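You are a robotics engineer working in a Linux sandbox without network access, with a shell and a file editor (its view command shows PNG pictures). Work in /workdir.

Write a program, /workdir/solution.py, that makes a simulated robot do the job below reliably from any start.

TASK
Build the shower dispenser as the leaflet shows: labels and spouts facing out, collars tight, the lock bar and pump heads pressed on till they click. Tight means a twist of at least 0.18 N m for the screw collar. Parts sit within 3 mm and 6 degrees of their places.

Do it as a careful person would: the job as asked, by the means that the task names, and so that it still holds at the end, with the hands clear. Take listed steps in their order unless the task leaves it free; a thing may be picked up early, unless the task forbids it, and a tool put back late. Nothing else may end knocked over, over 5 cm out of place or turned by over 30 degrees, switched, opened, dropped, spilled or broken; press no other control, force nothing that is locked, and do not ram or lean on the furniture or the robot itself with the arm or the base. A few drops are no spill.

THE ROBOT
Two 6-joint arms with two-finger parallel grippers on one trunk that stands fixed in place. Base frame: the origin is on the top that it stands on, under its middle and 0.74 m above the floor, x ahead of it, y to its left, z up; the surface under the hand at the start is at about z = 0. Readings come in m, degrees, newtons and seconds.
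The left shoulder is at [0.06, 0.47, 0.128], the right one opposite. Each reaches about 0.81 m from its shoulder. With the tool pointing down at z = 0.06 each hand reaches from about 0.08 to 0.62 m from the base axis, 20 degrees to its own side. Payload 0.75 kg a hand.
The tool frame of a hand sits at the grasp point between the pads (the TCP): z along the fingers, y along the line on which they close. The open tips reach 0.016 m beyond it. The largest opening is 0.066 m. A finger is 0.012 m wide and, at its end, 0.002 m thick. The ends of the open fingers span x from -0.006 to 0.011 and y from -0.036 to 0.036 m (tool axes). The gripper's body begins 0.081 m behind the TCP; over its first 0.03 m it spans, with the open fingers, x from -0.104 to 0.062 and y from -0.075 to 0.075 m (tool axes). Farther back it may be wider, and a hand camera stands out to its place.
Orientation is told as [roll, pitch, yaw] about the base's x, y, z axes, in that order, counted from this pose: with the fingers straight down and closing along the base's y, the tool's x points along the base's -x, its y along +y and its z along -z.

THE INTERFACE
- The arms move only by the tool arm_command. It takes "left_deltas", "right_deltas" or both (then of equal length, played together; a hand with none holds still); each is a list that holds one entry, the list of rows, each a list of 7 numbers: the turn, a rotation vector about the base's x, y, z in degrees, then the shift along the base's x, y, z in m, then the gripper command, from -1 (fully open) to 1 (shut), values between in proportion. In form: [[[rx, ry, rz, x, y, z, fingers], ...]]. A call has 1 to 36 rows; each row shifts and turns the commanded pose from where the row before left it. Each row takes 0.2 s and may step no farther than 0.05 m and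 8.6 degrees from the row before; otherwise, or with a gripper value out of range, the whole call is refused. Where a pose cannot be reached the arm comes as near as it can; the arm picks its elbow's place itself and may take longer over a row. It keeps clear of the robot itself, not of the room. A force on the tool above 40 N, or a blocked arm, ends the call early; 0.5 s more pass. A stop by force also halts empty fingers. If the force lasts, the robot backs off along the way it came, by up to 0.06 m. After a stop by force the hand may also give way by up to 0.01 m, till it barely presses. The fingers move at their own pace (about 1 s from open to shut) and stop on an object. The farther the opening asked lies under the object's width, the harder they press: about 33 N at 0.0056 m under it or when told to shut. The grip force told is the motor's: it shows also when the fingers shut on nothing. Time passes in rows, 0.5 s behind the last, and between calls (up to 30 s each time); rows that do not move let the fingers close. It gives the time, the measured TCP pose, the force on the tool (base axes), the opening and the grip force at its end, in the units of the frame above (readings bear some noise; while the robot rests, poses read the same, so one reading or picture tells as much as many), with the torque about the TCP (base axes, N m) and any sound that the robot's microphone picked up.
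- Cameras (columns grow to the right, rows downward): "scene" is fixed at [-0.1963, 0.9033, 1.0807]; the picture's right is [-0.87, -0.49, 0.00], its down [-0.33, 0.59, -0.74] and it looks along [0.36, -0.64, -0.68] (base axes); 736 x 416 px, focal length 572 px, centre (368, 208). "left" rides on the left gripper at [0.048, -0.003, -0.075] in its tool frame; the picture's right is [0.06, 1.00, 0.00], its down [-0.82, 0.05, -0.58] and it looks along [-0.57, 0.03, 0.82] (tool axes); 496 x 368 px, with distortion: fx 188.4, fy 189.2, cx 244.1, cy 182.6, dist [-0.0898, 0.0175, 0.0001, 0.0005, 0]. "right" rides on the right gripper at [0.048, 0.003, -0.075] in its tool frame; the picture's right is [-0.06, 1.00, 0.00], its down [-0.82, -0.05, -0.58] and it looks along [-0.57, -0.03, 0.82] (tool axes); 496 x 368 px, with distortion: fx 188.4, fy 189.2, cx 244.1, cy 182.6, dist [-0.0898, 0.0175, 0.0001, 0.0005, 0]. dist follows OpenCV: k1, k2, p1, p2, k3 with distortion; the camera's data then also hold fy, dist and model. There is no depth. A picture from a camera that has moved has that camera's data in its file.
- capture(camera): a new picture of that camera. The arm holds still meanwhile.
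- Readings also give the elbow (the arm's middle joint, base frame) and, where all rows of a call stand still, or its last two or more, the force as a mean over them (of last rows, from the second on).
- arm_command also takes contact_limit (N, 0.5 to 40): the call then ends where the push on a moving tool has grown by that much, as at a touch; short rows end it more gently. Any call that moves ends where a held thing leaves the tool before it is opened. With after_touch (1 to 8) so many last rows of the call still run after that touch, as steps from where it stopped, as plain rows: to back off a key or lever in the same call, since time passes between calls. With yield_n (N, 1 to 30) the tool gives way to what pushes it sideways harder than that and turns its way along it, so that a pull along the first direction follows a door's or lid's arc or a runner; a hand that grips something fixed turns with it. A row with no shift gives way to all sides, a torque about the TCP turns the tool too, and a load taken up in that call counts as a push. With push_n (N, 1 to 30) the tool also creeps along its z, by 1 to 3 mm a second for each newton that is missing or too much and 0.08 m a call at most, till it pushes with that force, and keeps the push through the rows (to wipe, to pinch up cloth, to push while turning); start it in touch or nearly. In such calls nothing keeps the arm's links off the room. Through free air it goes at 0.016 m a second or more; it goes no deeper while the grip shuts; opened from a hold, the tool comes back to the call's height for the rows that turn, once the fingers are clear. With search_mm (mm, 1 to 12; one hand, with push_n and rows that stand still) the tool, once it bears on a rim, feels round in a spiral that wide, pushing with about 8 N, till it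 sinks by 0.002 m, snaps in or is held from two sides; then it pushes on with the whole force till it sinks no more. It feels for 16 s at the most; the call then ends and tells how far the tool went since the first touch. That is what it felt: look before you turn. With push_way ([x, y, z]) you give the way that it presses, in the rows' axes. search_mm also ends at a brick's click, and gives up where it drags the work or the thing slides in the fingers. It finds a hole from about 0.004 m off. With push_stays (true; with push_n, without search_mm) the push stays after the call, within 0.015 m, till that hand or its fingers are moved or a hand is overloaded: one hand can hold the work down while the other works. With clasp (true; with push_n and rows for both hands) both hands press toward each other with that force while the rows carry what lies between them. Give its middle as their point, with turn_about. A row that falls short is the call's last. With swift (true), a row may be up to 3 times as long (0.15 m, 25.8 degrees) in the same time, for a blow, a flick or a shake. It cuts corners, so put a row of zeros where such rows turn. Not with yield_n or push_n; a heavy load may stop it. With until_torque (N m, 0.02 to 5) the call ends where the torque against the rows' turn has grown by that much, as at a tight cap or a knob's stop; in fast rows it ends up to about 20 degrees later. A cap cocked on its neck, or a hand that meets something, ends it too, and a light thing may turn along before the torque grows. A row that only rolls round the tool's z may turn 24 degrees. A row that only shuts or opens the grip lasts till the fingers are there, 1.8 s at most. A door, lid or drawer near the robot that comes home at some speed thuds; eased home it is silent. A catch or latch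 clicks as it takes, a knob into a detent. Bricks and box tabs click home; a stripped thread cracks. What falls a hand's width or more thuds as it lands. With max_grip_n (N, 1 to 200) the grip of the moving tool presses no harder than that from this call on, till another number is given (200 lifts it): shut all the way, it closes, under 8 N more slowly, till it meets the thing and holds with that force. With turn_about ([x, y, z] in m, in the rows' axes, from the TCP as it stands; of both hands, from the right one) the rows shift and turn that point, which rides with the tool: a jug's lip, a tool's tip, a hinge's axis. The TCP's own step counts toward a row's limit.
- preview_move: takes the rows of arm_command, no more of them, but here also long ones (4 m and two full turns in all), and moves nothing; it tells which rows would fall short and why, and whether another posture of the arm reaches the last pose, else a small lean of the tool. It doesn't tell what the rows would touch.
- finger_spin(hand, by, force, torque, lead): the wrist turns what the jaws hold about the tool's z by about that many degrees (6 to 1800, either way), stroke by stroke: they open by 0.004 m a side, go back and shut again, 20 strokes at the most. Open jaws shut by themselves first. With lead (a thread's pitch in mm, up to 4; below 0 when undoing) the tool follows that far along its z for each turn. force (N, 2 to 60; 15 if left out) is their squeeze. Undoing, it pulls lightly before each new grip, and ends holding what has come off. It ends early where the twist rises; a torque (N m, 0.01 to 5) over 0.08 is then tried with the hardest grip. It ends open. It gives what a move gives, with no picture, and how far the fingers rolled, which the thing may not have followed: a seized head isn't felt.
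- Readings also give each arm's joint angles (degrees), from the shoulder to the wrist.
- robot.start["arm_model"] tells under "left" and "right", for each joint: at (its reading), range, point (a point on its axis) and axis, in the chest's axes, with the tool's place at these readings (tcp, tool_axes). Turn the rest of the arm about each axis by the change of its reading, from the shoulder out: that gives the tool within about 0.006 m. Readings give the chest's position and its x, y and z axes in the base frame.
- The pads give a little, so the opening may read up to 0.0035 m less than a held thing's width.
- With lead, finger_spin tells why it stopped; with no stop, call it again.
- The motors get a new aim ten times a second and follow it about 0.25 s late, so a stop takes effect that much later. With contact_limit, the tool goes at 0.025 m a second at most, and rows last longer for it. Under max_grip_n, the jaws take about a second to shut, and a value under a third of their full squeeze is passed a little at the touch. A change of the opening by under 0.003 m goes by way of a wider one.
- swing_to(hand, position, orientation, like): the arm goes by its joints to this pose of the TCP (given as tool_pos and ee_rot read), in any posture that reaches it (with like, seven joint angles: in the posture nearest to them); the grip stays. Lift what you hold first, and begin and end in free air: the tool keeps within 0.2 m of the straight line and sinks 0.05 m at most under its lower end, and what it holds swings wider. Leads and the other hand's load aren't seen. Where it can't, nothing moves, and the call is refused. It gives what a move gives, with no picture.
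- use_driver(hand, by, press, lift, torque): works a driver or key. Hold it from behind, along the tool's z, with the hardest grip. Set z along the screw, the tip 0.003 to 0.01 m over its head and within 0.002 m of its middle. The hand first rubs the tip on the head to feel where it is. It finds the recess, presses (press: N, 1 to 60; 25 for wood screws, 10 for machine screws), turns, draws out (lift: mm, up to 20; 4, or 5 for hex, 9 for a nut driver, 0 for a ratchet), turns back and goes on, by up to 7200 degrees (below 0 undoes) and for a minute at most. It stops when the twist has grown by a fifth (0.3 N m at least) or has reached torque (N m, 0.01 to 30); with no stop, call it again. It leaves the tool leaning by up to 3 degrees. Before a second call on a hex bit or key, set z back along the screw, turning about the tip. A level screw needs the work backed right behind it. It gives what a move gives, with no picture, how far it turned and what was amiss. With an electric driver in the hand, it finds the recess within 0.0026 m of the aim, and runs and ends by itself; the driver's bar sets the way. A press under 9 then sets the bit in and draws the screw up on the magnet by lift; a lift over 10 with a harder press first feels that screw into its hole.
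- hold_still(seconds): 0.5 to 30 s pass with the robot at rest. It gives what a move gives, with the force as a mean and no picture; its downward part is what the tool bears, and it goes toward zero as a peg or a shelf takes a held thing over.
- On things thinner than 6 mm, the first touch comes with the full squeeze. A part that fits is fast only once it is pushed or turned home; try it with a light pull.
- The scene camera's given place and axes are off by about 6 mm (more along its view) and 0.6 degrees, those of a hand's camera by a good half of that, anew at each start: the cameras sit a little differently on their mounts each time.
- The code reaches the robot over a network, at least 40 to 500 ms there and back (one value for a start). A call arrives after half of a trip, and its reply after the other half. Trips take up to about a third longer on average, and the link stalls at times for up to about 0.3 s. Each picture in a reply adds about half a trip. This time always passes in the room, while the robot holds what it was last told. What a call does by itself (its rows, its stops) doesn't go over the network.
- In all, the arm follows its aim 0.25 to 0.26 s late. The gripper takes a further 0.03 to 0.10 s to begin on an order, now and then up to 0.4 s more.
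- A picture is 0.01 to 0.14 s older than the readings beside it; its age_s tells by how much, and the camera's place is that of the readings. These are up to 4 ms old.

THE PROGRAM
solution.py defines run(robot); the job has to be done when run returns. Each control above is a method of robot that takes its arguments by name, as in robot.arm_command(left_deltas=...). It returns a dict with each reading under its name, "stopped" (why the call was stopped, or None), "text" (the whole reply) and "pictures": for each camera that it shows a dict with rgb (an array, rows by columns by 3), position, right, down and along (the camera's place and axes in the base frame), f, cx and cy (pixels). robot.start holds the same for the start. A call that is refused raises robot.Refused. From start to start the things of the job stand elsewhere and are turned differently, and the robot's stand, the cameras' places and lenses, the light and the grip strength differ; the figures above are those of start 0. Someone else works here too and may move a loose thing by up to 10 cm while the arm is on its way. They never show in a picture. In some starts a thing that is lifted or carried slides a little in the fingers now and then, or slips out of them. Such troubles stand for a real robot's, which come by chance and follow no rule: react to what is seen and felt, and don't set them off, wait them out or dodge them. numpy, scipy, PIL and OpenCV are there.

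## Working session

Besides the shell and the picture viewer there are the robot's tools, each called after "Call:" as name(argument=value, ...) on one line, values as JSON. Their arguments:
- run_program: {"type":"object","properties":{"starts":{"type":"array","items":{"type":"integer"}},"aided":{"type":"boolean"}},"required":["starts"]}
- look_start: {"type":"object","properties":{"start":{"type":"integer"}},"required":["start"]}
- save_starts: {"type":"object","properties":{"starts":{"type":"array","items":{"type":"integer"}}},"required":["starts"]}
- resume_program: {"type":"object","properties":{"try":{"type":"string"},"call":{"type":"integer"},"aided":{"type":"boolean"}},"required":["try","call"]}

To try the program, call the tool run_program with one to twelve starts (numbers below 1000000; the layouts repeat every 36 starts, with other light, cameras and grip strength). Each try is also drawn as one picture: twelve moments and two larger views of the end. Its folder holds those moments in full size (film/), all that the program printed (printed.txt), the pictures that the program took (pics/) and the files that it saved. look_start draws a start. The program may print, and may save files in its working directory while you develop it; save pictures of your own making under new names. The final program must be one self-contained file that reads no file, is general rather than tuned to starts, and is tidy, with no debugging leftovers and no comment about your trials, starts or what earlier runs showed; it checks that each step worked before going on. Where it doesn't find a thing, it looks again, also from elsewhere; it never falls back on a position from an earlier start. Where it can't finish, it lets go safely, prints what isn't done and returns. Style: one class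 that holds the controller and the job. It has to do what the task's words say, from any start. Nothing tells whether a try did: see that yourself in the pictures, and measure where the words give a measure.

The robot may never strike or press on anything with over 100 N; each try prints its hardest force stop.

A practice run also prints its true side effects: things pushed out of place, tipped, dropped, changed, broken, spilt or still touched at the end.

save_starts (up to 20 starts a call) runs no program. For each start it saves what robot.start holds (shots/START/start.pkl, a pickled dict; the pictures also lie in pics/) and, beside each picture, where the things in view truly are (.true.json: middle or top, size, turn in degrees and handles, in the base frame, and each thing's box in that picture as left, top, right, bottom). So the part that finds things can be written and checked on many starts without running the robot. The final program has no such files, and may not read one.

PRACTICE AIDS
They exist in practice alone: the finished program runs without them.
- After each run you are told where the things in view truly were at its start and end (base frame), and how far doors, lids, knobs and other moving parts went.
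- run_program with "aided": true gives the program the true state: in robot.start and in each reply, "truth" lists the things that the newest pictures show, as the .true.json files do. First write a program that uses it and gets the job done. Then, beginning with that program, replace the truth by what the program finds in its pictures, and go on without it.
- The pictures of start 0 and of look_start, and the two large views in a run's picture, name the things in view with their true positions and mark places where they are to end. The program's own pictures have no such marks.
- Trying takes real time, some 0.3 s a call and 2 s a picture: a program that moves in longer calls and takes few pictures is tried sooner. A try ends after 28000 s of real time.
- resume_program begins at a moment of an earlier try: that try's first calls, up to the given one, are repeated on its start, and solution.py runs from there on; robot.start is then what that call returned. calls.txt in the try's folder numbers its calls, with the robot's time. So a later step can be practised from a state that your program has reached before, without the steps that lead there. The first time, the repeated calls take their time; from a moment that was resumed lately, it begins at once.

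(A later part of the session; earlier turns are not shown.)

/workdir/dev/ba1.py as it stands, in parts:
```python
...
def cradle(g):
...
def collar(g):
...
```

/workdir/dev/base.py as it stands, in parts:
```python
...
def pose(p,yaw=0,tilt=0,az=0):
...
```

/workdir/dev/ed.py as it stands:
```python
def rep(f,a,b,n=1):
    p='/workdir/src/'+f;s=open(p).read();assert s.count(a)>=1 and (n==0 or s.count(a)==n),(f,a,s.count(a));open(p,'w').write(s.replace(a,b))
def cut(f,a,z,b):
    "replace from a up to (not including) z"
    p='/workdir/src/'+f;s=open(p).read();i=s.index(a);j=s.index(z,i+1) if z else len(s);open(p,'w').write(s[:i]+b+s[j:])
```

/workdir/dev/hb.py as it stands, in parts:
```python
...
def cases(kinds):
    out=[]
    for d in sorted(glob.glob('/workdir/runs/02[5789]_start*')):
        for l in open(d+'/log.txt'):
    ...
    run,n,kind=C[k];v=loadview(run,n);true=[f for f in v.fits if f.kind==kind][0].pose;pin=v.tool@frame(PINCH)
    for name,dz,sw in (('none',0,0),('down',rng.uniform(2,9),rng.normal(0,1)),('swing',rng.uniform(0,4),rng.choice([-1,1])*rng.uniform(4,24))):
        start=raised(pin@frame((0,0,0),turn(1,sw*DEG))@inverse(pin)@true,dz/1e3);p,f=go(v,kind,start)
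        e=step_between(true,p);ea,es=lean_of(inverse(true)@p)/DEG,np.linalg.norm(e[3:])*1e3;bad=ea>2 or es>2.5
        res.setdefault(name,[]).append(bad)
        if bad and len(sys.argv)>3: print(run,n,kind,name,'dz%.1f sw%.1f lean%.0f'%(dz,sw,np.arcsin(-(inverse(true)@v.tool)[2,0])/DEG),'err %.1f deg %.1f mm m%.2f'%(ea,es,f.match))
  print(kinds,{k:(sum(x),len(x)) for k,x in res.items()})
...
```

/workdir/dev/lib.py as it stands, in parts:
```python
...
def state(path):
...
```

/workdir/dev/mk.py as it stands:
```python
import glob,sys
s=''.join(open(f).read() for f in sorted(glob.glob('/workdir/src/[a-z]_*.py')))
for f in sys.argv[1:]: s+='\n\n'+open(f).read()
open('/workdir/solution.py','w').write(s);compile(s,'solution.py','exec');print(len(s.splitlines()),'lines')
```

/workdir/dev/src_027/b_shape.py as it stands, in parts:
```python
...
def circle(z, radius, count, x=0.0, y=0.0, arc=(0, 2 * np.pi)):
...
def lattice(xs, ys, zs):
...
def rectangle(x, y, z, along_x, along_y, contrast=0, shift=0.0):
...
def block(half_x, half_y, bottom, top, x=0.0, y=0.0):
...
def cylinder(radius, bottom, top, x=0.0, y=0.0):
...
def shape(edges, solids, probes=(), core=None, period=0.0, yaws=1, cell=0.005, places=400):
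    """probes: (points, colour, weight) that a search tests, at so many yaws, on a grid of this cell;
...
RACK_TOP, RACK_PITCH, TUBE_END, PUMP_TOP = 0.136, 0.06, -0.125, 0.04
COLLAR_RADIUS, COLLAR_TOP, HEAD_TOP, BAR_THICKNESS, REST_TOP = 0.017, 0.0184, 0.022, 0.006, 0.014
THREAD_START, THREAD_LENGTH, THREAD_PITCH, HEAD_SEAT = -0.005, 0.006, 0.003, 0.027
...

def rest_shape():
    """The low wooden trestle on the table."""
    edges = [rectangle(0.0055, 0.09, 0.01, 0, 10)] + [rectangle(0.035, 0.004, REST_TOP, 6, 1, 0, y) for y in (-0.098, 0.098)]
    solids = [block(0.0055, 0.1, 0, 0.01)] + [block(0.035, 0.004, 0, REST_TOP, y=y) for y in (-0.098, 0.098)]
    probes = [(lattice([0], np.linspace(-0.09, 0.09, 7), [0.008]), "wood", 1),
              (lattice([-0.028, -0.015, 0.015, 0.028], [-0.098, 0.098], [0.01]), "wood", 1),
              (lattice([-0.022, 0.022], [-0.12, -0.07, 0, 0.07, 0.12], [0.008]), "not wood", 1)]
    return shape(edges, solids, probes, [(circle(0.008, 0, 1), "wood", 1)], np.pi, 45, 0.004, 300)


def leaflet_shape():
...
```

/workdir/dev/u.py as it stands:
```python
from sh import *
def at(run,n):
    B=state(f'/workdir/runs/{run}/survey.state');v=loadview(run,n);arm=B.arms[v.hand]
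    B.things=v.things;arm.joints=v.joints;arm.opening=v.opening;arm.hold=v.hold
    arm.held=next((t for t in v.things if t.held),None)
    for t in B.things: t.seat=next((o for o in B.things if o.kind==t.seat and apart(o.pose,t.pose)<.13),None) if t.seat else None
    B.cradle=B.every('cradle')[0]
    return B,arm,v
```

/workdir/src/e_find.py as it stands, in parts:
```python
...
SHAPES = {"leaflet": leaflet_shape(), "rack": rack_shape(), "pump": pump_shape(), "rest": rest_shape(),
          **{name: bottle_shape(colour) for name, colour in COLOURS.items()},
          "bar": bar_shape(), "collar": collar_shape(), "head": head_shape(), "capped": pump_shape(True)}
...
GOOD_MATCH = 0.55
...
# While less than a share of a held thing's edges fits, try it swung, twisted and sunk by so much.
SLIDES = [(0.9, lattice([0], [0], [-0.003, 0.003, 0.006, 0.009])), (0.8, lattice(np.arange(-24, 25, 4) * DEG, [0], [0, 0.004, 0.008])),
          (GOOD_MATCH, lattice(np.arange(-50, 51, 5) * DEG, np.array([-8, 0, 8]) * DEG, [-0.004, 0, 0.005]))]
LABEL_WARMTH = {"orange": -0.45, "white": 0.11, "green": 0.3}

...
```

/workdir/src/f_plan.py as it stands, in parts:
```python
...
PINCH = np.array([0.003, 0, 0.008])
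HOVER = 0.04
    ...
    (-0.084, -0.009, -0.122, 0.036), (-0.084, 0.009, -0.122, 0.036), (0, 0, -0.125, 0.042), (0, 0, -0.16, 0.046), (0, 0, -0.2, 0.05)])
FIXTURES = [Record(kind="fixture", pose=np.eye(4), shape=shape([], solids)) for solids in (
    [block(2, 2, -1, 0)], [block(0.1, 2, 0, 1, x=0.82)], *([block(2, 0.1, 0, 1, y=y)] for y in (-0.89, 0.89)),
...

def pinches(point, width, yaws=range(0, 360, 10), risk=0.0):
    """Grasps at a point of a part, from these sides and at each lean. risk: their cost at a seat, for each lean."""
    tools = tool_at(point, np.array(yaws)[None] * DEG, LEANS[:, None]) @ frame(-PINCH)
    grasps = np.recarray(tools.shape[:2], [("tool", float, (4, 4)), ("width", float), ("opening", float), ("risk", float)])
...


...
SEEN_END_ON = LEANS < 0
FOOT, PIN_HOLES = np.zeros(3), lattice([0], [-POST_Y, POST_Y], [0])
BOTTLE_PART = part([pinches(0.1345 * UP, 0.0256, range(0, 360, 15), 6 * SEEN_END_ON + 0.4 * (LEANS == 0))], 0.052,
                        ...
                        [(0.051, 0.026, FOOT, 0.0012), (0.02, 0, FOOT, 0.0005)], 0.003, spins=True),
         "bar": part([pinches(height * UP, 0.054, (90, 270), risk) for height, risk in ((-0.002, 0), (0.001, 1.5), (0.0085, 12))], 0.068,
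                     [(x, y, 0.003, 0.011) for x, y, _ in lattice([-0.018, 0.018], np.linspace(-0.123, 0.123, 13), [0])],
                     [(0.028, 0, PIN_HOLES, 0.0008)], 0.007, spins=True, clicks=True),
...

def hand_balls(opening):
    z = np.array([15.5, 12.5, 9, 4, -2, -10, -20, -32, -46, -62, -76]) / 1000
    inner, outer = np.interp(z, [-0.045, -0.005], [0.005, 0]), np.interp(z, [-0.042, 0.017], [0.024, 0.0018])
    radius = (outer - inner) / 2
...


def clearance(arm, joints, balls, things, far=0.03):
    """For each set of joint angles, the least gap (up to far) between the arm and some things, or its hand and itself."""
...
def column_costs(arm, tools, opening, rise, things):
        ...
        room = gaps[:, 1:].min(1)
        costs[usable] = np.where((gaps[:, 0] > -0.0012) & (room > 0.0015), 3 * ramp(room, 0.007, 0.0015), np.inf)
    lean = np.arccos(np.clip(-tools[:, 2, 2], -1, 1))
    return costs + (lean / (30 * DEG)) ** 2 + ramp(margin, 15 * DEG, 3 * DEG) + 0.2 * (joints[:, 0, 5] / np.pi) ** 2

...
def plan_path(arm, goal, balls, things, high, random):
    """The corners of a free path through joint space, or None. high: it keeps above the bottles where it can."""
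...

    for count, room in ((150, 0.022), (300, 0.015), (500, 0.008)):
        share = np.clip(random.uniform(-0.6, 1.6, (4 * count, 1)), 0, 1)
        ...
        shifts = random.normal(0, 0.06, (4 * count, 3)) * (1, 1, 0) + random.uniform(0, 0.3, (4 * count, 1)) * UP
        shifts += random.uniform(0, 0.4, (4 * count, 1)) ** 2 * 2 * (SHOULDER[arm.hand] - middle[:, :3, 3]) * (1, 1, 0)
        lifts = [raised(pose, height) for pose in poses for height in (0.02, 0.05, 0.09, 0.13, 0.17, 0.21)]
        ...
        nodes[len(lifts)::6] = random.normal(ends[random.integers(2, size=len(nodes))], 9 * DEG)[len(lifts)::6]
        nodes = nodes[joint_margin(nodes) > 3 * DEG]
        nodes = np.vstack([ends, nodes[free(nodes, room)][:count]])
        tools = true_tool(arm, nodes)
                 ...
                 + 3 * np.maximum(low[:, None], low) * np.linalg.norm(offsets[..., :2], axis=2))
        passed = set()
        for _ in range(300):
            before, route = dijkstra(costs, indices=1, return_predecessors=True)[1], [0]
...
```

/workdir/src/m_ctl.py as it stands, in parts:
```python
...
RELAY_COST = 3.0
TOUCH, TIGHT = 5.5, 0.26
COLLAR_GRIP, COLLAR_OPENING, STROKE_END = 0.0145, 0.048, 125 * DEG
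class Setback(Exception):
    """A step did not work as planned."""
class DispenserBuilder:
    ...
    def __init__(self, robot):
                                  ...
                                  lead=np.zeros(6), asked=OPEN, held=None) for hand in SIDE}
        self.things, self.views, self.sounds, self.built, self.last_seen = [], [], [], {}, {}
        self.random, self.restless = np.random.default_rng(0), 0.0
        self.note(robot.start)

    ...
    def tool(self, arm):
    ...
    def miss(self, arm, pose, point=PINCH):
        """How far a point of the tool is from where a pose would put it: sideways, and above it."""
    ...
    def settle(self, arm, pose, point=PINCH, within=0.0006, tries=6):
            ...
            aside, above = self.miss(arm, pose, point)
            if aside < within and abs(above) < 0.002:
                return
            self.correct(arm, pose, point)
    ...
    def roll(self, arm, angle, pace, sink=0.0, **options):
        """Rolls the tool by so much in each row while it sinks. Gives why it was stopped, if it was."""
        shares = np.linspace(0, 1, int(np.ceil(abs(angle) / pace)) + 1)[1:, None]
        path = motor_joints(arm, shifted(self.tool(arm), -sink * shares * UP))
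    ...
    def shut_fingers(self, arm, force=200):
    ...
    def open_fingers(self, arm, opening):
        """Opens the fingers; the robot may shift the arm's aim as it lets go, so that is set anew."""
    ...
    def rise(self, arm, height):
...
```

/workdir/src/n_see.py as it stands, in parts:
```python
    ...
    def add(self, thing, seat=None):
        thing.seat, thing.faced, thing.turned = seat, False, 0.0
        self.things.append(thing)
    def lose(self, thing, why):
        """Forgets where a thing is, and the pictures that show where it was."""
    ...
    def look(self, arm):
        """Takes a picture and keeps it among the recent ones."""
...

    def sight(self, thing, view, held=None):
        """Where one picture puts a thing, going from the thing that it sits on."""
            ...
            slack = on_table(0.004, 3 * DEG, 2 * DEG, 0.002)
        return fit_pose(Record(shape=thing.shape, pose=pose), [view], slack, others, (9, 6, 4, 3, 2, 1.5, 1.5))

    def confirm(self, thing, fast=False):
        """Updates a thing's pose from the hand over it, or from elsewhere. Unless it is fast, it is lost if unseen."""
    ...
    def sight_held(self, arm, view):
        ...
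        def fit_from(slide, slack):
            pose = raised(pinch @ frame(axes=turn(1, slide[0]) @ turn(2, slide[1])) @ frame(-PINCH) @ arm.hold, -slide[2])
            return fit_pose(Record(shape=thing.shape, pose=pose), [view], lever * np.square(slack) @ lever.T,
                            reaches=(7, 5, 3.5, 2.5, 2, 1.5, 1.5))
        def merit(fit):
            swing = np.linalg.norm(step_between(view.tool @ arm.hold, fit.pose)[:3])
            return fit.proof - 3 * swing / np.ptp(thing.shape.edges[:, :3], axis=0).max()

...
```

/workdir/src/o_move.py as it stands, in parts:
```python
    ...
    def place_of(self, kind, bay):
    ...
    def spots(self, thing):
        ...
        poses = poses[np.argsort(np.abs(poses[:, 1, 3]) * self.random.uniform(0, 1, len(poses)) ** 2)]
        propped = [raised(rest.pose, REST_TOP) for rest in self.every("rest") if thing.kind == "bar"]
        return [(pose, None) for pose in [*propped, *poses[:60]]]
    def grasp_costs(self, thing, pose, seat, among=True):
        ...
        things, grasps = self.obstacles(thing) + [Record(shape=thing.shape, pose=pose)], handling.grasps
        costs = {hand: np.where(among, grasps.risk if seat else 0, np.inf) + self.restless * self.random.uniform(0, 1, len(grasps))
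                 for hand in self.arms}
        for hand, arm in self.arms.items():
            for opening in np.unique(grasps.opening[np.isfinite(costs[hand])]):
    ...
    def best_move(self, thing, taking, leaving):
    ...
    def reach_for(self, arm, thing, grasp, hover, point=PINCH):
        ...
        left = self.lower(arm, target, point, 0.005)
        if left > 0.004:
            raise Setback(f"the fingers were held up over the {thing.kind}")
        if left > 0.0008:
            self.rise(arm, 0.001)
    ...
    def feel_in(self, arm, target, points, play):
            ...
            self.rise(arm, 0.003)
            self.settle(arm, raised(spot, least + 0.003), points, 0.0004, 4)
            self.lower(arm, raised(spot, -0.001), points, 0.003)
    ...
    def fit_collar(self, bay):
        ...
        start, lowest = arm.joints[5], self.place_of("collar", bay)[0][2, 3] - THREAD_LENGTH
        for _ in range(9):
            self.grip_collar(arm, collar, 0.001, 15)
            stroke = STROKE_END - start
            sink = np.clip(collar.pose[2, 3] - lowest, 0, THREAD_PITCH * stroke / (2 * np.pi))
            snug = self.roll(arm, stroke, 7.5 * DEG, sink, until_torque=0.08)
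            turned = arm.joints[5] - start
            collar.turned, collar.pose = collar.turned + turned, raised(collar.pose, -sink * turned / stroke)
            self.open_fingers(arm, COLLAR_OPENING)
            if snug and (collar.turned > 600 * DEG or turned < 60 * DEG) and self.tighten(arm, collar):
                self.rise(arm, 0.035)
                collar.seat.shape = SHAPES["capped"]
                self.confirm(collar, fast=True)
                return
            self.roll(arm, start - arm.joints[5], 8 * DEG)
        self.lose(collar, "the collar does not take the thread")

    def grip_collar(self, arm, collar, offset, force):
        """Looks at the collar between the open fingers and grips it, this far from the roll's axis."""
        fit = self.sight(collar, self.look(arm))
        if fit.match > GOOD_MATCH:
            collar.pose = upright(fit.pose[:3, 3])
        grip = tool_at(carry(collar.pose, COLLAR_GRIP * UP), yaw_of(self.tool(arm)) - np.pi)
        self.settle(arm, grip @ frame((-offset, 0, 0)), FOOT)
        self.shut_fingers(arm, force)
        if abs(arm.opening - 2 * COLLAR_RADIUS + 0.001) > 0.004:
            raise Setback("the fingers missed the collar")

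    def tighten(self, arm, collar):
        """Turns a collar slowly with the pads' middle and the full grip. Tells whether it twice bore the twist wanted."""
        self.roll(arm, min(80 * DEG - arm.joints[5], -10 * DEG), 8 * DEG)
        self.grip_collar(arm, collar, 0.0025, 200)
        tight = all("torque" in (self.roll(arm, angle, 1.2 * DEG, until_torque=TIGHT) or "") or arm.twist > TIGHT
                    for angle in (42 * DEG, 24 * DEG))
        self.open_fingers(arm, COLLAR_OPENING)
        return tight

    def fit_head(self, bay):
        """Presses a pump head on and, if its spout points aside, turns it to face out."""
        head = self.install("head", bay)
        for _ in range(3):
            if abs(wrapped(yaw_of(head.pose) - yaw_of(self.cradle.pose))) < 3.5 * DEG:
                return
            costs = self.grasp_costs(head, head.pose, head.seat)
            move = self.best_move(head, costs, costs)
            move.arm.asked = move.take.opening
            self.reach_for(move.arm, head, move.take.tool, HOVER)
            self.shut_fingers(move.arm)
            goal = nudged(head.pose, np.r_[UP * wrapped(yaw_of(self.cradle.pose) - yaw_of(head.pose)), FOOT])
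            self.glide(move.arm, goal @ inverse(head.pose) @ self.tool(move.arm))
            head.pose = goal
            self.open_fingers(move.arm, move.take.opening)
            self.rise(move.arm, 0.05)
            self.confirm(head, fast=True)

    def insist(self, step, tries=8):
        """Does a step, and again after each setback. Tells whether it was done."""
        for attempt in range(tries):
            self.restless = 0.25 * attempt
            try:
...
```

```bash
cd /workdir/dev; cp -r ../src src_028; cat > t.py <<'E'
from ed import *
# planner: leaning nodes
rep('f_plan.py','for count, room in ((150, 0.022), (300, 0.015), (500, 0.008)):','for count, room, lean in ((150, 0.022, 0), (300, 0.018, 15 * DEG), (400, 0.014, 25 * DEG), (500, 0.008, 25 * DEG)):')
rep('f_plan.py','''        nodes = nodes[joint_margin(nodes) > 3 * DEG]
''','''        nodes = np.clip(nodes, JOINT_LOW + 3 * DEG, JOINT_HIGH - 3 * DEG)[joint_margin(nodes) > 3 * DEG - lean]
''')
# feet
cut('f_plan.py','FIXTURES = [','\n\ndef pinches','''

def fixture(*solids):
    return Record(kind="fixture", pose=np.eye(4), shape=shape([], list(solids)))


# The robot keeps its hands off its arms' feet by a margin of its own.
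FEET = [fixture(cylinder(0.116, 0, 0.076, x, y), cylinder(0.065, 0, 0.17, x, y), block(0.08, 0.045, 0, 0.06, x - 0.08, y))
        for x, y, _ in SHOULDER.values()]
FIXTURES = [fixture(block(2, 2, -1, 0)), fixture(block(0.1, 2, 0, 1, x=0.82)), *(fixture(block(2, 0.1, 0, 1, y=y)) for y in (-0.89, 0.89)),
            fixture(cylinder(0.05, 0, 0.06), cylinder(0.035, 0, 1)), *FEET]
''')
rep('f_plan.py','''3 * ramp(room, 0.007, 0.0015), np.inf)
''','''3 * ramp(room, 0.007, 0.0015), np.inf)
        costs[usable] += 4 * ramp(clearance(arm, joints[usable, 0], hand_balls(opening), FEET), 0.014, 0)
''')
# trestle
cut('b_shape.py','def rest_shape','\n\ndef ','''def rest_shape():
    """The low wooden trestle on the table. Origin: under the middle of one end, as the bar may cover the other."""
    middle, ends = REST_LENGTH / 2, (0, REST_LENGTH)
    edges = [rectangle(0.0055, 0.09, 0.01, 0, 10, 0, middle)] + [rectangle(0.035, 0.004, REST_TOP, 6, 1, 0, y) for y in ends]
    solids = [block(0.0055, 0.1, 0, 0.01, y=middle)] + [block(0.035, 0.004, 0, REST_TOP, y=y) for y in ends]
    probes = [(lattice([0], middle + np.linspace(-0.09, 0.09, 7), [0.008]), "wood", 1),
              (lattice([-0.028, -0.015, 0.015, 0.028], ends, [0.01]), "wood", 1),
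              (lattice([-0.022, 0.022], middle + np.array([-0.12, -0.07, 0, 0.07, 0.12]), [0.008]), "not wood", 1)]
    return shape(edges, solids, probes, [(circle(0.01, 0, 1), "wood", 1)], 2 * np.pi, 120, 0.004, 300)
''')
rep('b_shape.py','COLLAR_RADIUS, COLLAR_TOP, HEAD_TOP, BAR_THICKNESS, REST_TOP = 0.017, 0.0184, 0.022, 0.006, 0.014','COLLAR_RADIUS, COLLAR_TOP, HEAD_TOP, BAR_THICKNESS = 0.017, 0.0184, 0.022, 0.006\nREST_LENGTH, REST_TOP = 0.196, 0.014')
rep('o_move.py','raised(rest.pose, REST_TOP) for rest','rest.pose @ frame((0, REST_LENGTH / 2, REST_TOP)) for rest')
# balked grasps
rep('f_plan.py','''for height, risk in ((-0.002, 0), (0.001, 1.5), (0.0085, 12))], 0.068,''','''for height, risk in ((-0.002, 0), (0.001, 1.5), (0.0085, 12))]
                     + [pinches((0, y, 0.0085), 0.054, (90, 270), np.inf) for y in (-0.025, 0.025)], 0.068,''')
rep('m_ctl.py','''        self.things, self.views, self.sounds, self.built, self.last_seen = [], [], [], {}, {}
''','''        self.things, self.views, self.sounds, self.built, self.last_seen = [], [], [], {}, {}
        self.bumps = np.zeros((0, 3))
''')
rep('o_move.py','''        costs = {hand: np.where(among, grasps.risk if seat else 0, np.inf) + self.restless * self.random.uniform(0, 1, len(grasps))
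                 for hand in self.arms}
''','''        bumps = cdist(carry(pose @ grasps.tool, PINCH), self.bumps).min(1, initial=np.inf)
        risks = np.where(among, grasps.risk if seat else 0, np.inf) + (0 if seat else 6 * ramp(bumps, 0.009, 0.003))
        costs = {hand: risks + self.restless * self.random.uniform(0, 1, len(grasps)) for hand in self.arms}
''')
rep('o_move.py','''        if left > 0.004:
''','''        if left > 0.004:
            self.bumps = np.vstack([self.bumps, carry(target, PINCH)])
''')
# hop height
rep('o_move.py','raised(spot, least + 0.003)','raised(spot, left + 0.003)')
# settle
rep('m_ctl.py','''            if aside < within and abs(above) < 0.002:
''','''            if aside < within and abs(above) < 0.002 or np.linalg.norm(arm.force) > 22:
''')
rep('m_ctl.py','int(np.ceil(abs(angle) / pace)) + 1)','int(abs(angle) / pace) + 2)')
# collar
cut('o_move.py','        for _ in range(9):\n            self.grip_collar','    def fit_head','''        for _ in range(9):
            if collar.snug and self.tighten(arm, collar):
                self.rise(arm, 0.035)
                collar.seat.shape = SHAPES["capped"]
                self.confirm(collar, fast=True)
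                return
            self.roll(arm, start - arm.joints[5], 8 * DEG)
            self.grip_collar(arm, collar, 0.001, 15 if collar.turned < 400 * DEG else 20)
            stroke = STROKE_END - start
            sink = np.clip(collar.pose[2, 3] - lowest, 0, THREAD_PITCH * stroke / (2 * np.pi))
            stiff = self.roll(arm, stroke, 7.5 * DEG, sink, until_torque=SNUG) or arm.twist > SNUG + 0.02
            turned = arm.joints[5] - start
            collar.turned, collar.pose = collar.turned + turned, raised(collar.pose, -sink * turned / stroke)
            collar.snug = stiff and (collar.turned > 600 * DEG or turned < 60 * DEG)
            self.release_collar(arm, collar)
        self.lose(collar, "the collar does not take the thread")

    def collar_grip(self, arm, collar):
        return tool_at(carry(collar.pose, COLLAR_GRIP * UP), yaw_of(self.tool(arm)) - np.pi)

    def grip_collar(self, arm, collar, offset, force):
        """Looks at the collar between the open fingers and grips it, this far from the roll's axis."""
        fit = self.sight(collar, self.look(arm))
        if fit.match > GOOD_MATCH:
            collar.pose = upright(fit.pose[:3, 3])
        self.settle(arm, self.collar_grip(arm, collar) @ frame((-offset, 0, 0)), FOOT)
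        self.shut_fingers(arm, force)
        if abs(arm.opening - 2 * COLLAR_RADIUS + 0.001) > 0.004:
            raise Setback("the fingers missed the collar")

    def release_collar(self, arm, collar):
        """Opens the fingers and, if they have crept aside, centres them on the collar again."""
        self.open_fingers(arm, COLLAR_OPENING)
        aside = self.miss(arm, self.collar_grip(arm, collar), FOOT)[0]
        if aside > 0.011:
            raise Setback("the fingers came off the collar")
        if aside > 0.0045:
            self.settle(arm, self.collar_grip(arm, collar), FOOT, 0.002, 3)

    def tighten(self, arm, collar):
        """Turns a collar slowly with the pads' middle and the full grip.

        It is tight when it stops the turn twice with the twist wanted, or bears that twist while the fingers slip.
        """
        self.roll(arm, min(80 * DEG - arm.joints[5], -10 * DEG), 8 * DEG)
        self.grip_collar(arm, collar, 0.0025, 200)
        tight = all("torque" in (self.roll(arm, angle, 1.2 * DEG, until_torque=TIGHT) or "") for angle in (42 * DEG, 24 * DEG))
        tight = tight or arm.twist > TIGHT
        self.release_collar(arm, collar)
        return tight

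''')
rep('m_ctl.py','TOUCH, TIGHT = 5.5, 0.26','TOUCH, SNUG, TIGHT = 5.5, 0.08, 0.26')
rep('n_see.py','thing.seat, thing.faced, thing.turned = seat, False, 0.0','thing.seat, thing.faced, thing.turned, thing.snug = seat, False, 0.0, False')
# twists
rep('n_see.py','''        return fit_pose(Record(shape=thing.shape, pose=pose), [view], slack, others, (9, 6, 4, 3, 2, 1.5, 1.5))
''','''        starts = pose @ upright((0, 0, 0), np.array([0, -9, 9, -18, 18] if thing.kind == "head" else [0]) * DEG)
        return max((fit_pose(Record(shape=thing.shape, pose=start), [view], slack, others, (9, 6, 4, 3, 2, 1.5, 1.5)) for start in starts),
                   key=lambda fit: fit.proof)
''')
rep('n_see.py','def sight(self, thing, view, held=None):','def sight(self, thing, view):')
rep('n_see.py','''            pose = raised(pinch @ frame(axes=turn(1, slide[0]) @ turn(2, slide[1])) @ frame(-PINCH) @ arm.hold, -slide[2])
''','''            pose = raised(pinch @ frame(axes=turn(1, slide[0])) @ frame(-PINCH) @ arm.hold @ frame(axes=turn(2, slide[1])), -slide[2])
''')
rep('n_see.py','''            swing = np.linalg.norm(step_between(view.tool @ arm.hold, fit.pose)[:3])
''','''            swing = np.linalg.norm(step_between(view.tool @ arm.hold, fit.pose)[:3] * (1, 1, 0.4))
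''')
cut('e_find.py','SLIDES = [','LABEL_WARMTH','''SLIDES = [(0.9, np.r_[lattice([0], [0], [-0.003, 0.003, 0.006, 0.009]), lattice([0], np.array([-18, -12, -6, 6, 12, 18]) * DEG, [0])]),
          (0.8, lattice(np.arange(-24, 25, 4) * DEG, [0], [0, 0.004, 0.008])),
          (GOOD_MATCH, lattice(np.arange(-50, 51, 5) * DEG, np.array([-10, 0, 10]) * DEG, [-0.004, 0, 0.005]))]
''')
E
python3 t.py; sed -i "s/for name,dz,sw in (('none',0,0),/for name,dz,sw in (('none',0,0),('twist',0,0),/; s/p,f=go(v,kind,start)$/p,f=go(v,kind,start@frame(axes=turn(2,(name=='twist')*rng.choice([-1,1])*rng.uniform(4,16)*DEG)))/; s/bad=ea>2 or es>2.5/bad=ea>2 or es>2.5 or kind not in('collar','pump') and abs(e[2])>3*DEG/; s/'err %.1f deg %.1f mm m%.2f'%(ea,es,f.match)/'err %.1f deg %.1f mm tw %.1f m%.2f'%(ea,es,e[2]\/DEG,f.match)/" hb.py; time python3 hb.py head 30 v | tail -40
```

```text
Traceback (most recent call last):
  File "/workdir/dev/hb.py", line 16, in <module>
    kinds=sys.argv[1].split(',');C=cases(kinds);res={}
                                   ~~~~~^^^^^^^
  File "/workdir/dev/hb.py", line 9, in cases
    for l in open(d+'/log.txt'):
             ~~~~^^^^^^^^^^^^^^
FileNotFoundError: [Errno 2] No such file or directory: '/workdir/runs/029_start23/log.txt'

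real	0m1.018s
user	0m0.848s
sys	0m0.111s
```

```bash
cd /workdir/dev; sed -i "s/02\[5789\]_start/02[578]_start/" hb.py; (time python3 hb.py head 30 v | tail -40) > /tmp/h1 2>&1 & cd /workdir/dev; python3 hb.py orange,white,green 25 v | tail -30; wait; cat /tmp/h1
```

```text
025_start12 165 green swing dz2.2 sw-14.0 lean0 err 14.4 deg 34.1 mm tw -0.4 m0.70
027_start18 77 orange none dz0.0 sw0.0 lean-0 err 3.2 deg 8.4 mm tw 0.5 m0.82
027_start18 77 orange twist dz0.0 sw0.0 lean-0 err 0.4 deg 1.5 mm tw -3.6 m0.79
027_start18 77 orange swing dz1.9 sw16.3 lean-0 err 3.2 deg 8.4 mm tw 0.2 m0.80
['orange', 'white', 'green'] {'none': (np.int64(1), 25), 'twist': (np.int64(1), 25), 'down': (np.int64(0), 25), 'swing': (np.int64(2), 25)}
027_start12 152 [ 0.4  1.1 -0.1] [-2.8  1.2 -4.3] m0.78
027_start15 72 [ 2.1 -0.4  0.1] [ 0.8  4.4 -0.4] m0.80
027_start17 72 [ 0.1 -0.1 -0.6] [ 0.4  0.3 -9. ] m0.91
027_start17 708 head swing dz1.4 sw7.9 lean-0 err 6.5 deg 1.0 mm tw 4.6 m0.83
027_start10 688 head none dz0.0 sw0.0 lean-0 err 0.3 deg 0.1 mm tw 3.1 m0.90
027_start10 688 head twist dz0.0 sw0.0 lean-0 err 0.2 deg 0.1 mm tw 3.1 m0.85
027_start10 688 head down dz5.1 sw2.5 lean-0 err 2.2 deg 1.0 mm tw -0.2 m0.83
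027_start10 688 head swing dz0.4 sw-9.7 lean-0 err 2.1 deg 0.7 mm tw 3.5 m0.86
025_start9 730 head swing dz3.7 sw17.8 lean-0 err 12.5 deg 2.2 mm tw -0.0 m0.86
028_start29 1054 head twist dz0.0 sw0.0 lean-20 err 3.2 deg 2.4 mm tw -0.6 m0.91
028_start29 1054 head down dz7.5 sw-0.4 lean-20 err 0.4 deg 7.3 mm tw -0.7 m0.96
028_start29 1054 head swing dz3.1 sw7.0 lean-20 err 6.9 deg 3.8 mm tw -0.0 m0.88
027_start16 899 head twist dz0.0 sw0.0 lean-30 err 0.2 deg 0.2 mm tw -12.0 m0.66
027_start16 899 head down dz3.3 sw-0.4 lean-30 err 0.3 deg 3.4 mm tw -0.2 m0.88
027_start16 899 head swing dz0.9 sw-20.8 lean-30 err 18.1 deg 4.9 mm tw 1.9 m0.81
028_start10 655 head twist dz0.0 sw0.0 lean-1 err 0.1 deg 0.3 mm tw 9.7 m0.56
028_start10 655 head swing dz0.8 sw-19.2 lean-1 err 19.1 deg 4.3 mm tw -0.8 m0.55
028_start12 1315 head swing dz2.4 sw-16.6 lean-0 err 15.2 deg 7.6 mm tw 0.5 m0.68
025_start3 632 head swing dz2.2 sw-11.8 lean-1 err 6.7 deg 2.4 mm tw -1.2 m0.90
027_start10 690 head swing dz0.3 sw14.8 lean0 err 12.1 deg 1.9 mm tw 1.3 m0.77
028_start15 774 head twist dz0.0 sw0.0 lean-10 err 0.8 deg 4.2 mm tw 0.3 m0.82
028_start15 774 head down dz3.2 sw-1.3 lean-10 err 0.8 deg 5.8 mm tw -0.3 m0.89
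028_start15 774 head swing dz2.1 sw-23.1 lean-10 err 22.8 deg 8.9 mm tw 0.6 m0.62
028_start10 685 head none dz0.0 sw0.0 lean-20 err 2.8 deg 1.9 mm tw -5.6 m0.90
028_start10 685 head twist dz0.0 sw0.0 lean-20 err 0.4 deg 0.5 mm tw -6.0 m0.82
028_start10 685 head down dz2.8 sw0.8 lean-20 err 3.4 deg 2.1 mm tw -5.9 m0.84
028_start10 685 head swing dz0.4 sw16.0 lean-20 err 16.0 deg 3.7 mm tw -7.8 m0.81
028_start29 1018 head swing dz1.7 sw7.1 lean-0 err 4.7 deg 0.9 mm tw -1.1 m0.78
025_start9 732 head swing dz0.1 sw-20.5 lean-0 err 20.8 deg 4.6 mm tw 2.1 m0.75
025_start9 639 head swing dz3.5 sw-5.6 lean11 err 5.6 deg 1.1 mm tw 0.0 m0.87
028_start10 805 head swing dz0.1 sw-20.1 lean-1 err 20.2 deg 6.0 mm tw 0.4 m0.74
027_start17 713 head none dz0.0 sw0.0 lean1 err 1.6 deg 1.0 mm tw 3.9 m0.87
027_start17 713 head twist dz0.0 sw0.0 lean1 err 1.6 deg 1.0 mm tw 3.9 m0.87
027_start17 713 head swing dz2.6 sw11.0 lean1 err 9.8 deg 1.3 mm tw 5.9 m0.87
027_start16 790 head twist dz0.0 sw0.0 lean-15 err 2.6 deg 1.3 mm tw 0.2 m0.84
027_start16 790 head swing dz2.3 sw23.3 lean-15 err 20.8 deg 4.3 mm tw -0.4 m0.67
028_start12 1348 head swing dz3.8 sw-15.7 lean0 err 16.4 deg 7.6 mm tw -1.0 m0.75
028_start12 1319 head swing dz3.0 sw20.1 lean0 err 15.6 deg 7.7 mm tw 2.0 m0.91
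027_start14 839 head swing dz2.2 sw-8.3 lean2 err 3.2 deg 0.8 mm tw -4.1 m0.85
028_start15 769 head twist dz0.0 sw0.0 lean-10 err 3.7 deg 2.4 mm tw -0.6 m0.69
028_start15 769 head down dz3.1 sw1.0 lean-10 err 3.1 deg 4.1 mm tw -0.1 m0.75
028_start15 769 head swing dz1.8 sw16.6 lean-10 err 10.7 deg 2.2 mm tw 0.3 m0.73
['head'] {'none': (np.int64(3), 30), 'twist': (np.int64(11), 30), 'down': (np.int64(7), 30), 'swing': (np.int64(24), 30)}

real	1m6.968s
user	1m5.657s
sys	0m0.141s
```

```bash
cd /workdir/dev; cat > t.py <<'E'
from ed import *
cut('o_move.py','    def fit_head','    def insist','''    def fit_head(self, bay):
        """Presses a pump head on, looks where its spout points and, if need be, turns it to face out."""
        head = self.install("head", bay)
        for _ in range(3):
            fit = self.sight(head, self.look_at(carry(head.pose, SPOUT), UP, 0.13))
            head.pose = fit.pose if fit.match > GOOD_MATCH else head.pose
            error = wrapped(yaw_of(self.cradle.pose) - yaw_of(head.pose))
            if abs(error) < 3.5 * DEG:
                return
            costs = self.grasp_costs(head, head.pose, head.seat)
            move = self.best_move(head, costs, costs)
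            move.arm.asked = move.take.opening
            self.reach_for(move.arm, head, move.take.tool, HOVER)
            self.shut_fingers(move.arm)
            goal = nudged(head.pose, np.r_[UP * wrapped(yaw_of(self.cradle.pose) - yaw_of(head.pose)), FOOT])
            self.glide(move.arm, goal @ inverse(head.pose) @ self.tool(move.arm))
            head.pose = goal
            self.open_fingers(move.arm, move.take.opening)
            self.rise(move.arm, 0.05)
        raise Setback("the spout does not face out")

''')
rep('f_plan.py','FOOT, PIN_HOLES = np.zeros(3), lattice([0], [-POST_Y, POST_Y], [0])','FOOT, PIN_HOLES, SPOUT = np.zeros(3), lattice([0], [-POST_Y, POST_Y], [0]), lattice([-0.036, -0.02, 0], [-0.01, 0.01], [0.024])')
E
python3 t.py; cat > t.py <<'E'
from u import *
for run,n,p in (('028_start10',634,(.1843,.035,0)),('028_start18',660,(.1407,-.0109,0))):
    B,arm,v=at(run,n);things=B.obstacles(arm.held);balls=B.balls(arm)
    for yaw in (0,30,270,300):
        g=upright(p,yaw*DEG);j=B.vantage(arm,raised(g@inverse(arm.hold),HOVER+.004),g[:3,3])
        t0=time.time();path=plan_path(arm,j,balls,things,False,B.random)
        print(yaw,(j/DEG).round(),None if path is None else [round(np.arccos(-T[2,2])/DEG) for T in true_tool(arm,path)],round(time.time()-t0,1))
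B=state('/workdir/runs/028_start23/end.state');B.restless=0;B.bumps=np.zeros((0,3))
c=B.loose('collar')[0];m=B.plan_move(c,*B.place_of('collar','green'));print(m.cost,np.arcsin(-m.take.tool[2,0])/DEG,yaw_of(c.pose@m.take.tool)/DEG,m.goal[:3,3])
E
python3 t.py & cat > t2.py <<'E'
from u import *
for r in sorted(glob.glob('/workdir/runs/028_start*/survey.state'))+['/workdir/runs/027_start%d/survey.state'%k for k in (7,14,16,17)]:
    B=state(r);known=[t for t in B.things if t.kind not in('rest','collar','head')]
    f=find('rest',B.views,known,1);b=B.every('bar')[0]
    print(r.split('/')[3],[(((inverse(B.cradle.pose)@t.pose@frame((0,REST_LENGTH/2,0)))[:3,3]*1e3).round(),round(yaw_of(t.pose)/DEG),round(t.match,2),t.seen) for t in f],'bar',((inverse(B.cradle.pose)@b.pose)[:3,3]*1e3).round(),round(yaw_of(b.pose)/DEG))
E
python3 t2.py; wait
```

```text
028_start10 [(array([-60., 316.,  -0.]), -1, np.float64(0.72), 327)] bar [-132.  317.    3.] 70
028_start12 [(array([-60., 316.,  -0.]), 0, np.float64(0.78), 225)] bar [-158.   50.   -0.] -25
028_start15 [(array([-59., 324.,  -1.]), 180, np.float64(0.75), 281)] bar [-135.  147.    8.] -37
028_start18 [(array([-60., 316.,  -0.]), 0, np.float64(0.7), 330)] bar [-159.  233.    2.] -59
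028_start19 [(array([-59., 316.,  -1.]), 0, np.float64(0.68), 326)] bar [-172.  304.    2.] 67
028_start20 [(array([-60., 316.,  -0.]), 0, np.float64(0.78), 267)] bar [-66. 422.  14.] 0
028_start23 [(array([-59., 316.,  -0.]), 0, np.float64(0.77), 223)] bar [-89. 395.   8.] -82
028_start29 [(array([-59., 324.,  -0.]), -180, np.float64(0.76), 140)] bar [ 59. 205.   8.] 73
027_start7 [(array([-59., 316.,  -1.]), 0, np.float64(0.79), 243)] bar [-50. 421.  14.] -5
027_start14 [(array([-59., 316.,  -0.]), 0, np.float64(0.73), 226)] bar [-61. 293.  13.] 0
027_start16 [(array([-59., 324.,  -0.]), -179, np.float64(0.77), 186)] bar [-64. 264.  11.] 8
027_start17 [(array([-60., 316.,  -0.]), 0, np.float64(0.81), 265)] bar [181.  93.   0.] -8
0 [  78.   32.   75.    3.   71. -123.] None 32.3
30 [  77.   29.   80.    3.   69. -154.] None 45.9
270 [ 79.  43.  54.   2.  81. -33.] None 25.5
300 [ 80.  39.  62.   2.  77. -61.] None 26.4
0 [76. 31. 76.  3. 74. 37.] None 27.6
30 [78. 33. 73.  3. 75.  9.] None 36.2
270 [ 75.  22.  92.   3.  67. 127.] None 35.5
300 [74. 25. 87.  4. 69. 96.] None 35.8Traceback (most recent call last):
  File "/workdir/dev/t.py", line 9, in <module>
    c=B.loose('collar')[0];m=B.plan_move(c,*B.place_of('collar','green'));print(m.cost,np.arcsin(-m.take.tool[2,0])/DEG,yaw_of(c.pose@m.take.tool)/DEG,m.goal[:3,3])
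                             ~~~~~~~~~~~^^^^^^^^^^^^^^^^^^^^^^^^^^^^^^^^^
  File "/workdir/v/all.py", line 1517, in plan_move
    taking, leaving = self.grasp_costs(thing, thing.pose, thing.seat), self.grasp_costs(thing, goal, seat)
                      ~~~~~~~~~~~~~~~~^^^^^^^^^^^^^^^^^^^^^^^^^^^^^^^
  File "/workdir/v/all.py", line 1501, in grasp_costs
    bumps = cdist(carry(pose @ grasps.tool, PINCH), self.bumps).min(1, initial=np.inf)
            ~~~~~^^^^^^^^^^^^^^^^^^^^^^^^^^^^^^^^^^^^^^^^^^^^^^
    raise ValueError('XA must be a 2-dimensional array.')
ValueError: XA must be a 2-dimensional array.
```

```bash
cd /workdir/dev; cat > t2.py <<'E'
from ed import *
rep('f_plan.py','for count, room, lean in ((150, 0.022, 0), (300, 0.018, 15 * DEG), (400, 0.014, 25 * DEG), (500, 0.008, 25 * DEG)):',
 'for count, room, inward, lean in ((150, 0.022, 0.35, 0), (300, 0.02, 0.6, 0), (300, 0.015, 0.6, 25 * DEG), (500, 0.008, 0.6, 25 * DEG)):')
rep('f_plan.py','shifts += random.uniform(0, 0.4, (4 * count, 1)) ** 2 * 2 * (SHOULDER','shifts += inward * random.uniform(0, 1, (4 * count, 1)) ** 1.5 * (SHOULDER')
rep('f_plan.py','''        nodes = np.clip(nodes, JOINT_LOW + 3 * DEG, JOINT_HIGH - 3 * DEG)[joint_margin(nodes) > 3 * DEG - lean]
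''','''        nodes[len(lifts)::2, 4] -= random.uniform(0, lean, len(nodes))[len(lifts)::2]
        nodes = nodes[joint_margin(nodes) > 3 * DEG]
''')
rep('o_move.py','cdist(carry(pose @ grasps.tool, PINCH), self.bumps)','cdist((pose @ grasps.tool @ frame(PINCH))[:, :3, 3], self.bumps)')
rep('b_shape.py','REST_LENGTH, REST_TOP = 0.196,','REST_LENGTH, REST_TOP = 0.204,')
E
python3 t2.py;  python3 t.py & cat > t2.py <<'E'
from u import *
for r in sorted(glob.glob('/workdir/runs/028_start*/survey.state'))[:5]:
    B=state(r);known=[t for t in B.things if t.kind not in('rest','collar','head')]
    f=find('rest',B.views,known,1);b=B.every('bar')[0]
    print(r.split('/')[3],[(((inverse(B.cradle.pose)@t.pose@frame((0,REST_LENGTH/2,0)))[:3,3]*1e3).round(),round(yaw_of(t.pose)/DEG),round(t.match,2),t.seen) for t in f])
E
python3 t2.py; wait
```

```text
028_start10 [(array([-60., 320.,  -0.]), -1, np.float64(0.81), 324)]
028_start12 [(array([-60., 320.,   0.]), -180, np.float64(0.85), 160)]
028_start15 [(array([-59., 320.,  -1.]), 180, np.float64(0.79), 299)]
028_start18 [(array([-60., 320.,  -0.]), -180, np.float64(0.77), 280)]
028_start19 [(array([-59., 320.,  -1.]), 0, np.float64(0.75), 323)]
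0 [  78.   32.   75.    3.   71. -123.] None 46.7
30 [  77.   29.   80.    3.   69. -154.] None 50.5
270 [ 79.  43.  54.   2.  81. -33.] None 35.6
300 [ 80.  39.  62.   2.  77. -61.] None 39.6
0 [76. 31. 76.  3. 74. 37.] [0, 0, 1, 0] 25.0
30 [78. 33. 73.  3. 75.  9.] None 38.2
270 [ 75.  22.  92.   3.  67. 127.] [0, 8, 0] 23.0
300 [74. 25. 87.  4. 69. 96.] None 36.2
3.0182976448905983 -20.0 -149.99075091831114 [ 0.25 -0.22  0.14]
```

```bash
cd /workdir/dev; cat > t.py <<'E'
from u import *
B,arm,v=at('028_start10',634);things=B.obstacles(arm.held);balls=B.balls(arm)
for t in B.things: print(t.kind,(t.pose[:3,3]*1e3).round(),end='; ')
g=upright((.1843,.035,0),270*DEG);j=B.vantage(arm,raised(g@inverse(arm.hold),HOVER+.004),g[:3,3])
T0,T1=true_tool(arm,arm.joints),true_tool(arm,j);print()
def show(T):
    q=motor_joints(arm,T);c=[clearance(arm,q[None],balls,[t],.1)[0] for t in things];k=np.argmin(c);print(T[:3,3]*1e3,(q/DEG).round(),round(joint_margin(q)/DEG),things[k].kind,round(c[k]*1e3))
for h in (0,.02,.05,.09,.13,.17,.21): show(raised(T0,h))
for h in (0,.02,.05,.09,.13,.17,.21): show(raised(T1,h))
for p in ((.42,-.1,.15),(.4,-.18,.2),(.3,-.22,.2),(.3,-.22,.24),(.2,-.2,.2),(.17,-.1,.2),(.17,-.05,.15)):
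    for T in (T0,T1): T=T.copy();T[:3,3]=p;show(T)
E
python3 t.py
```

```text
cradle [303.  -3.   0.]; rack [ 394. -294.    0.]; pump [303. -70. 148.]; pump [302.  -3. 148.]; pump [305.  67. 149.]; orange [304.  66.   7.]; green [303. -70.   7.]; white [304.  -3.   8.]; bar [303.  -3. 133.]; rest [247. 322.  -0.]; collar [302. -71. 136.]; collar [303.  65. 136.]; collar [303.  -3. 136.]; head [415. -42.   1.]; head [ 310. -226.   -0.]; head [ 381. -144.   -0.]; 
[419.63 -39.99  51.62] [50. 48. 48.  3. 84. 44.] 18 bar 22
[419.63 -39.99  71.62] [50. 47. 45.  3. 87. 44.] 18 bar 27
[419.63 -39.99 101.62] [50. 47. 39.  3. 93. 44.] 12 bar 45
[419.63 -39.99 141.62] [ 50.  50.  26.   3. 103.  44.] -1 pump 60
[419.63 -39.99 181.62] [ 50.  54.  11.   3. 114.  44.] -16 fixture 64
[419.63 -39.99 221.62] [ 50.  51.  11.   3. 117.  44.] -16 fixture 63
[419.63 -39.99 261.62] [ 50.  48.  11.   3. 120.  44.] -16 fixture 63
[169.43  68.55  62.78] [ 79.  43.  54.   2.  81. -33.] 23 bar 36
[169.43  68.55  82.78] [ 79.  43.  51.   2.  85. -33.] 23 bar 45
[169.43  68.55 112.78] [ 79.  42.  46.   2.  90. -33.] 19 fixture 63
[169.43  68.55 152.78] [ 79.  44.  36.   2.  99. -33.] 9 fixture 63
[169.43  68.55 192.78] [ 79.  52.  11.   2. 115. -33.] -16 fixture 63
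[169.43  68.55 232.78] [ 78.  49.  11.   2. 118. -33.] -16 fixture 56
[169.43  68.55 272.78] [ 78.  46.  11.   2. 121. -33.] -16 fixture 50
[ 420. -100.  150.] [45. 34. 55.  3. 91. 40.] 28 fixture 65
[ 420. -100.  150.] [ 46.  33.  57.   2.  89. -66.] 30 fixture 65
[ 400. -180.  200.] [40. 17. 72.  2. 90. 34.] 31 rack 45
[ 400. -180.  200.] [ 40.  16.  73.   2.  89. -71.] 32 rack 45
[ 300. -220.  200.] [46. -2. 98.  3. 84. 40.] 37 rack 72
[ 300. -220.  200.] [ 46.  -3.  99.   2.  83. -65.] 38 cradle 75
[ 300. -220.  240.] [46. -3. 90.  3. 92. 40.] 29 fixture 94
[ 300. -220.  240.] [ 46.  -3.  91.   2.  90. -65.] 31 fixture 95
[ 200. -200.  200.] [ 62. -10. 107.   3.  83.  56.] 38 fixture 96
[ 200. -200.  200.] [ 63. -11. 107.   2.  82. -48.] 39 bar 95
[ 170. -100.  200.] [73.  5. 89.  3. 86. 67.] 35 fixture 89
[ 170. -100.  200.] [ 74.   4.  89.   2.  85. -38.] 36 fixture 58
[170. -50. 150.] [75. 15. 84.  3. 80. 69.] 41 pump 62
[170. -50. 150.] [ 75.  15.  85.   2.  79. -36.] 42 fixture 57
```

```bash
cd /workdir/dev; cat > t2.py <<'E'
from ed import *
rep('f_plan.py','    for count, room, inward, lean in ((150, 0.022, 0.35, 0), (300, 0.02, 0.6, 0), (300, 0.015, 0.6, 25 * DEG), (500, 0.008, 0.6, 25 * DEG)):','    for count, room, longest, inward, lean in ROADMAPS:')
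rep('f_plan.py','''        passed = set()
''','''        costs[np.linalg.norm(offsets, axis=2) > longest], passed = 0, set()
''')
rep('f_plan.py','''

def hand_balls''','''
# Ever wider searches for a path: the number of corners, the room kept, the longest straight way,
# the share by which the arm may draw in, and how far the tool may lean out.
ROADMAPS = [(150, 0.022, np.inf, 0.35, 0), (400, 0.02, 0.15, 0.65, 0), (500, 0.014, 0.13, 0.65, 25 * DEG), (700, 0.008, 0.11, 0.65, 25 * DEG)]


def hand_balls''')
E
python3 t2.py; cat > t.py <<'E'
from u import *
for run,n,p in [(('028_start10',634,(.1843,.035,0)),('028_start18',660,(.1407,-.0109,0)))[int(sys.argv[1])]]:
    B,arm,v=at(run,n);things=B.obstacles(arm.held);balls=B.balls(arm)
    for yaw in (0,30,270,300):
        g=upright(p,yaw*DEG);j=B.vantage(arm,raised(g@inverse(arm.hold),HOVER+.004),g[:3,3])
        t0=time.time();path=plan_path(arm,j,balls,things,False,B.random)
        print(yaw,(j/DEG).round(),None if path is None else [round(np.arccos(-T[2,2])/DEG) for T in true_tool(arm,path)],round(time.time()-t0,1))
E
python3 t.py 0 & python3 t.py 1; wait
```

```text
0 [76. 31. 76.  3. 74. 37.] [0, 0, 0, 0, 0, 0] 8.2
30 [78. 33. 73.  3. 75.  9.] [0, 0, 0, 0, 0, 0] 8.1
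270 [ 75.  22.  92.   3.  67. 127.] [0, 0, 0, 0, 0] 7.3
300 [74. 25. 87.  4. 69. 96.] [0, 0, 0, 0, 18, 0] 7.5
0 [  78.   32.   75.    3.   71. -123.] [1, 1, 0, 0, 1] 9.0
30 [  77.   29.   80.    3.   69. -154.] [1, 1, 0, 0, 1] 9.5
270 [ 79.  43.  54.   2.  81. -33.] [1, 1, 1, 1, 1] 8.3
300 [ 80.  39.  62.   2.  77. -61.] [1, 1, 1, 1, 1, 1] 9.1
```

```bash
cd /workdir; python3 dev/mk.py dev/dbg.py
```

```text
1932 lines
```

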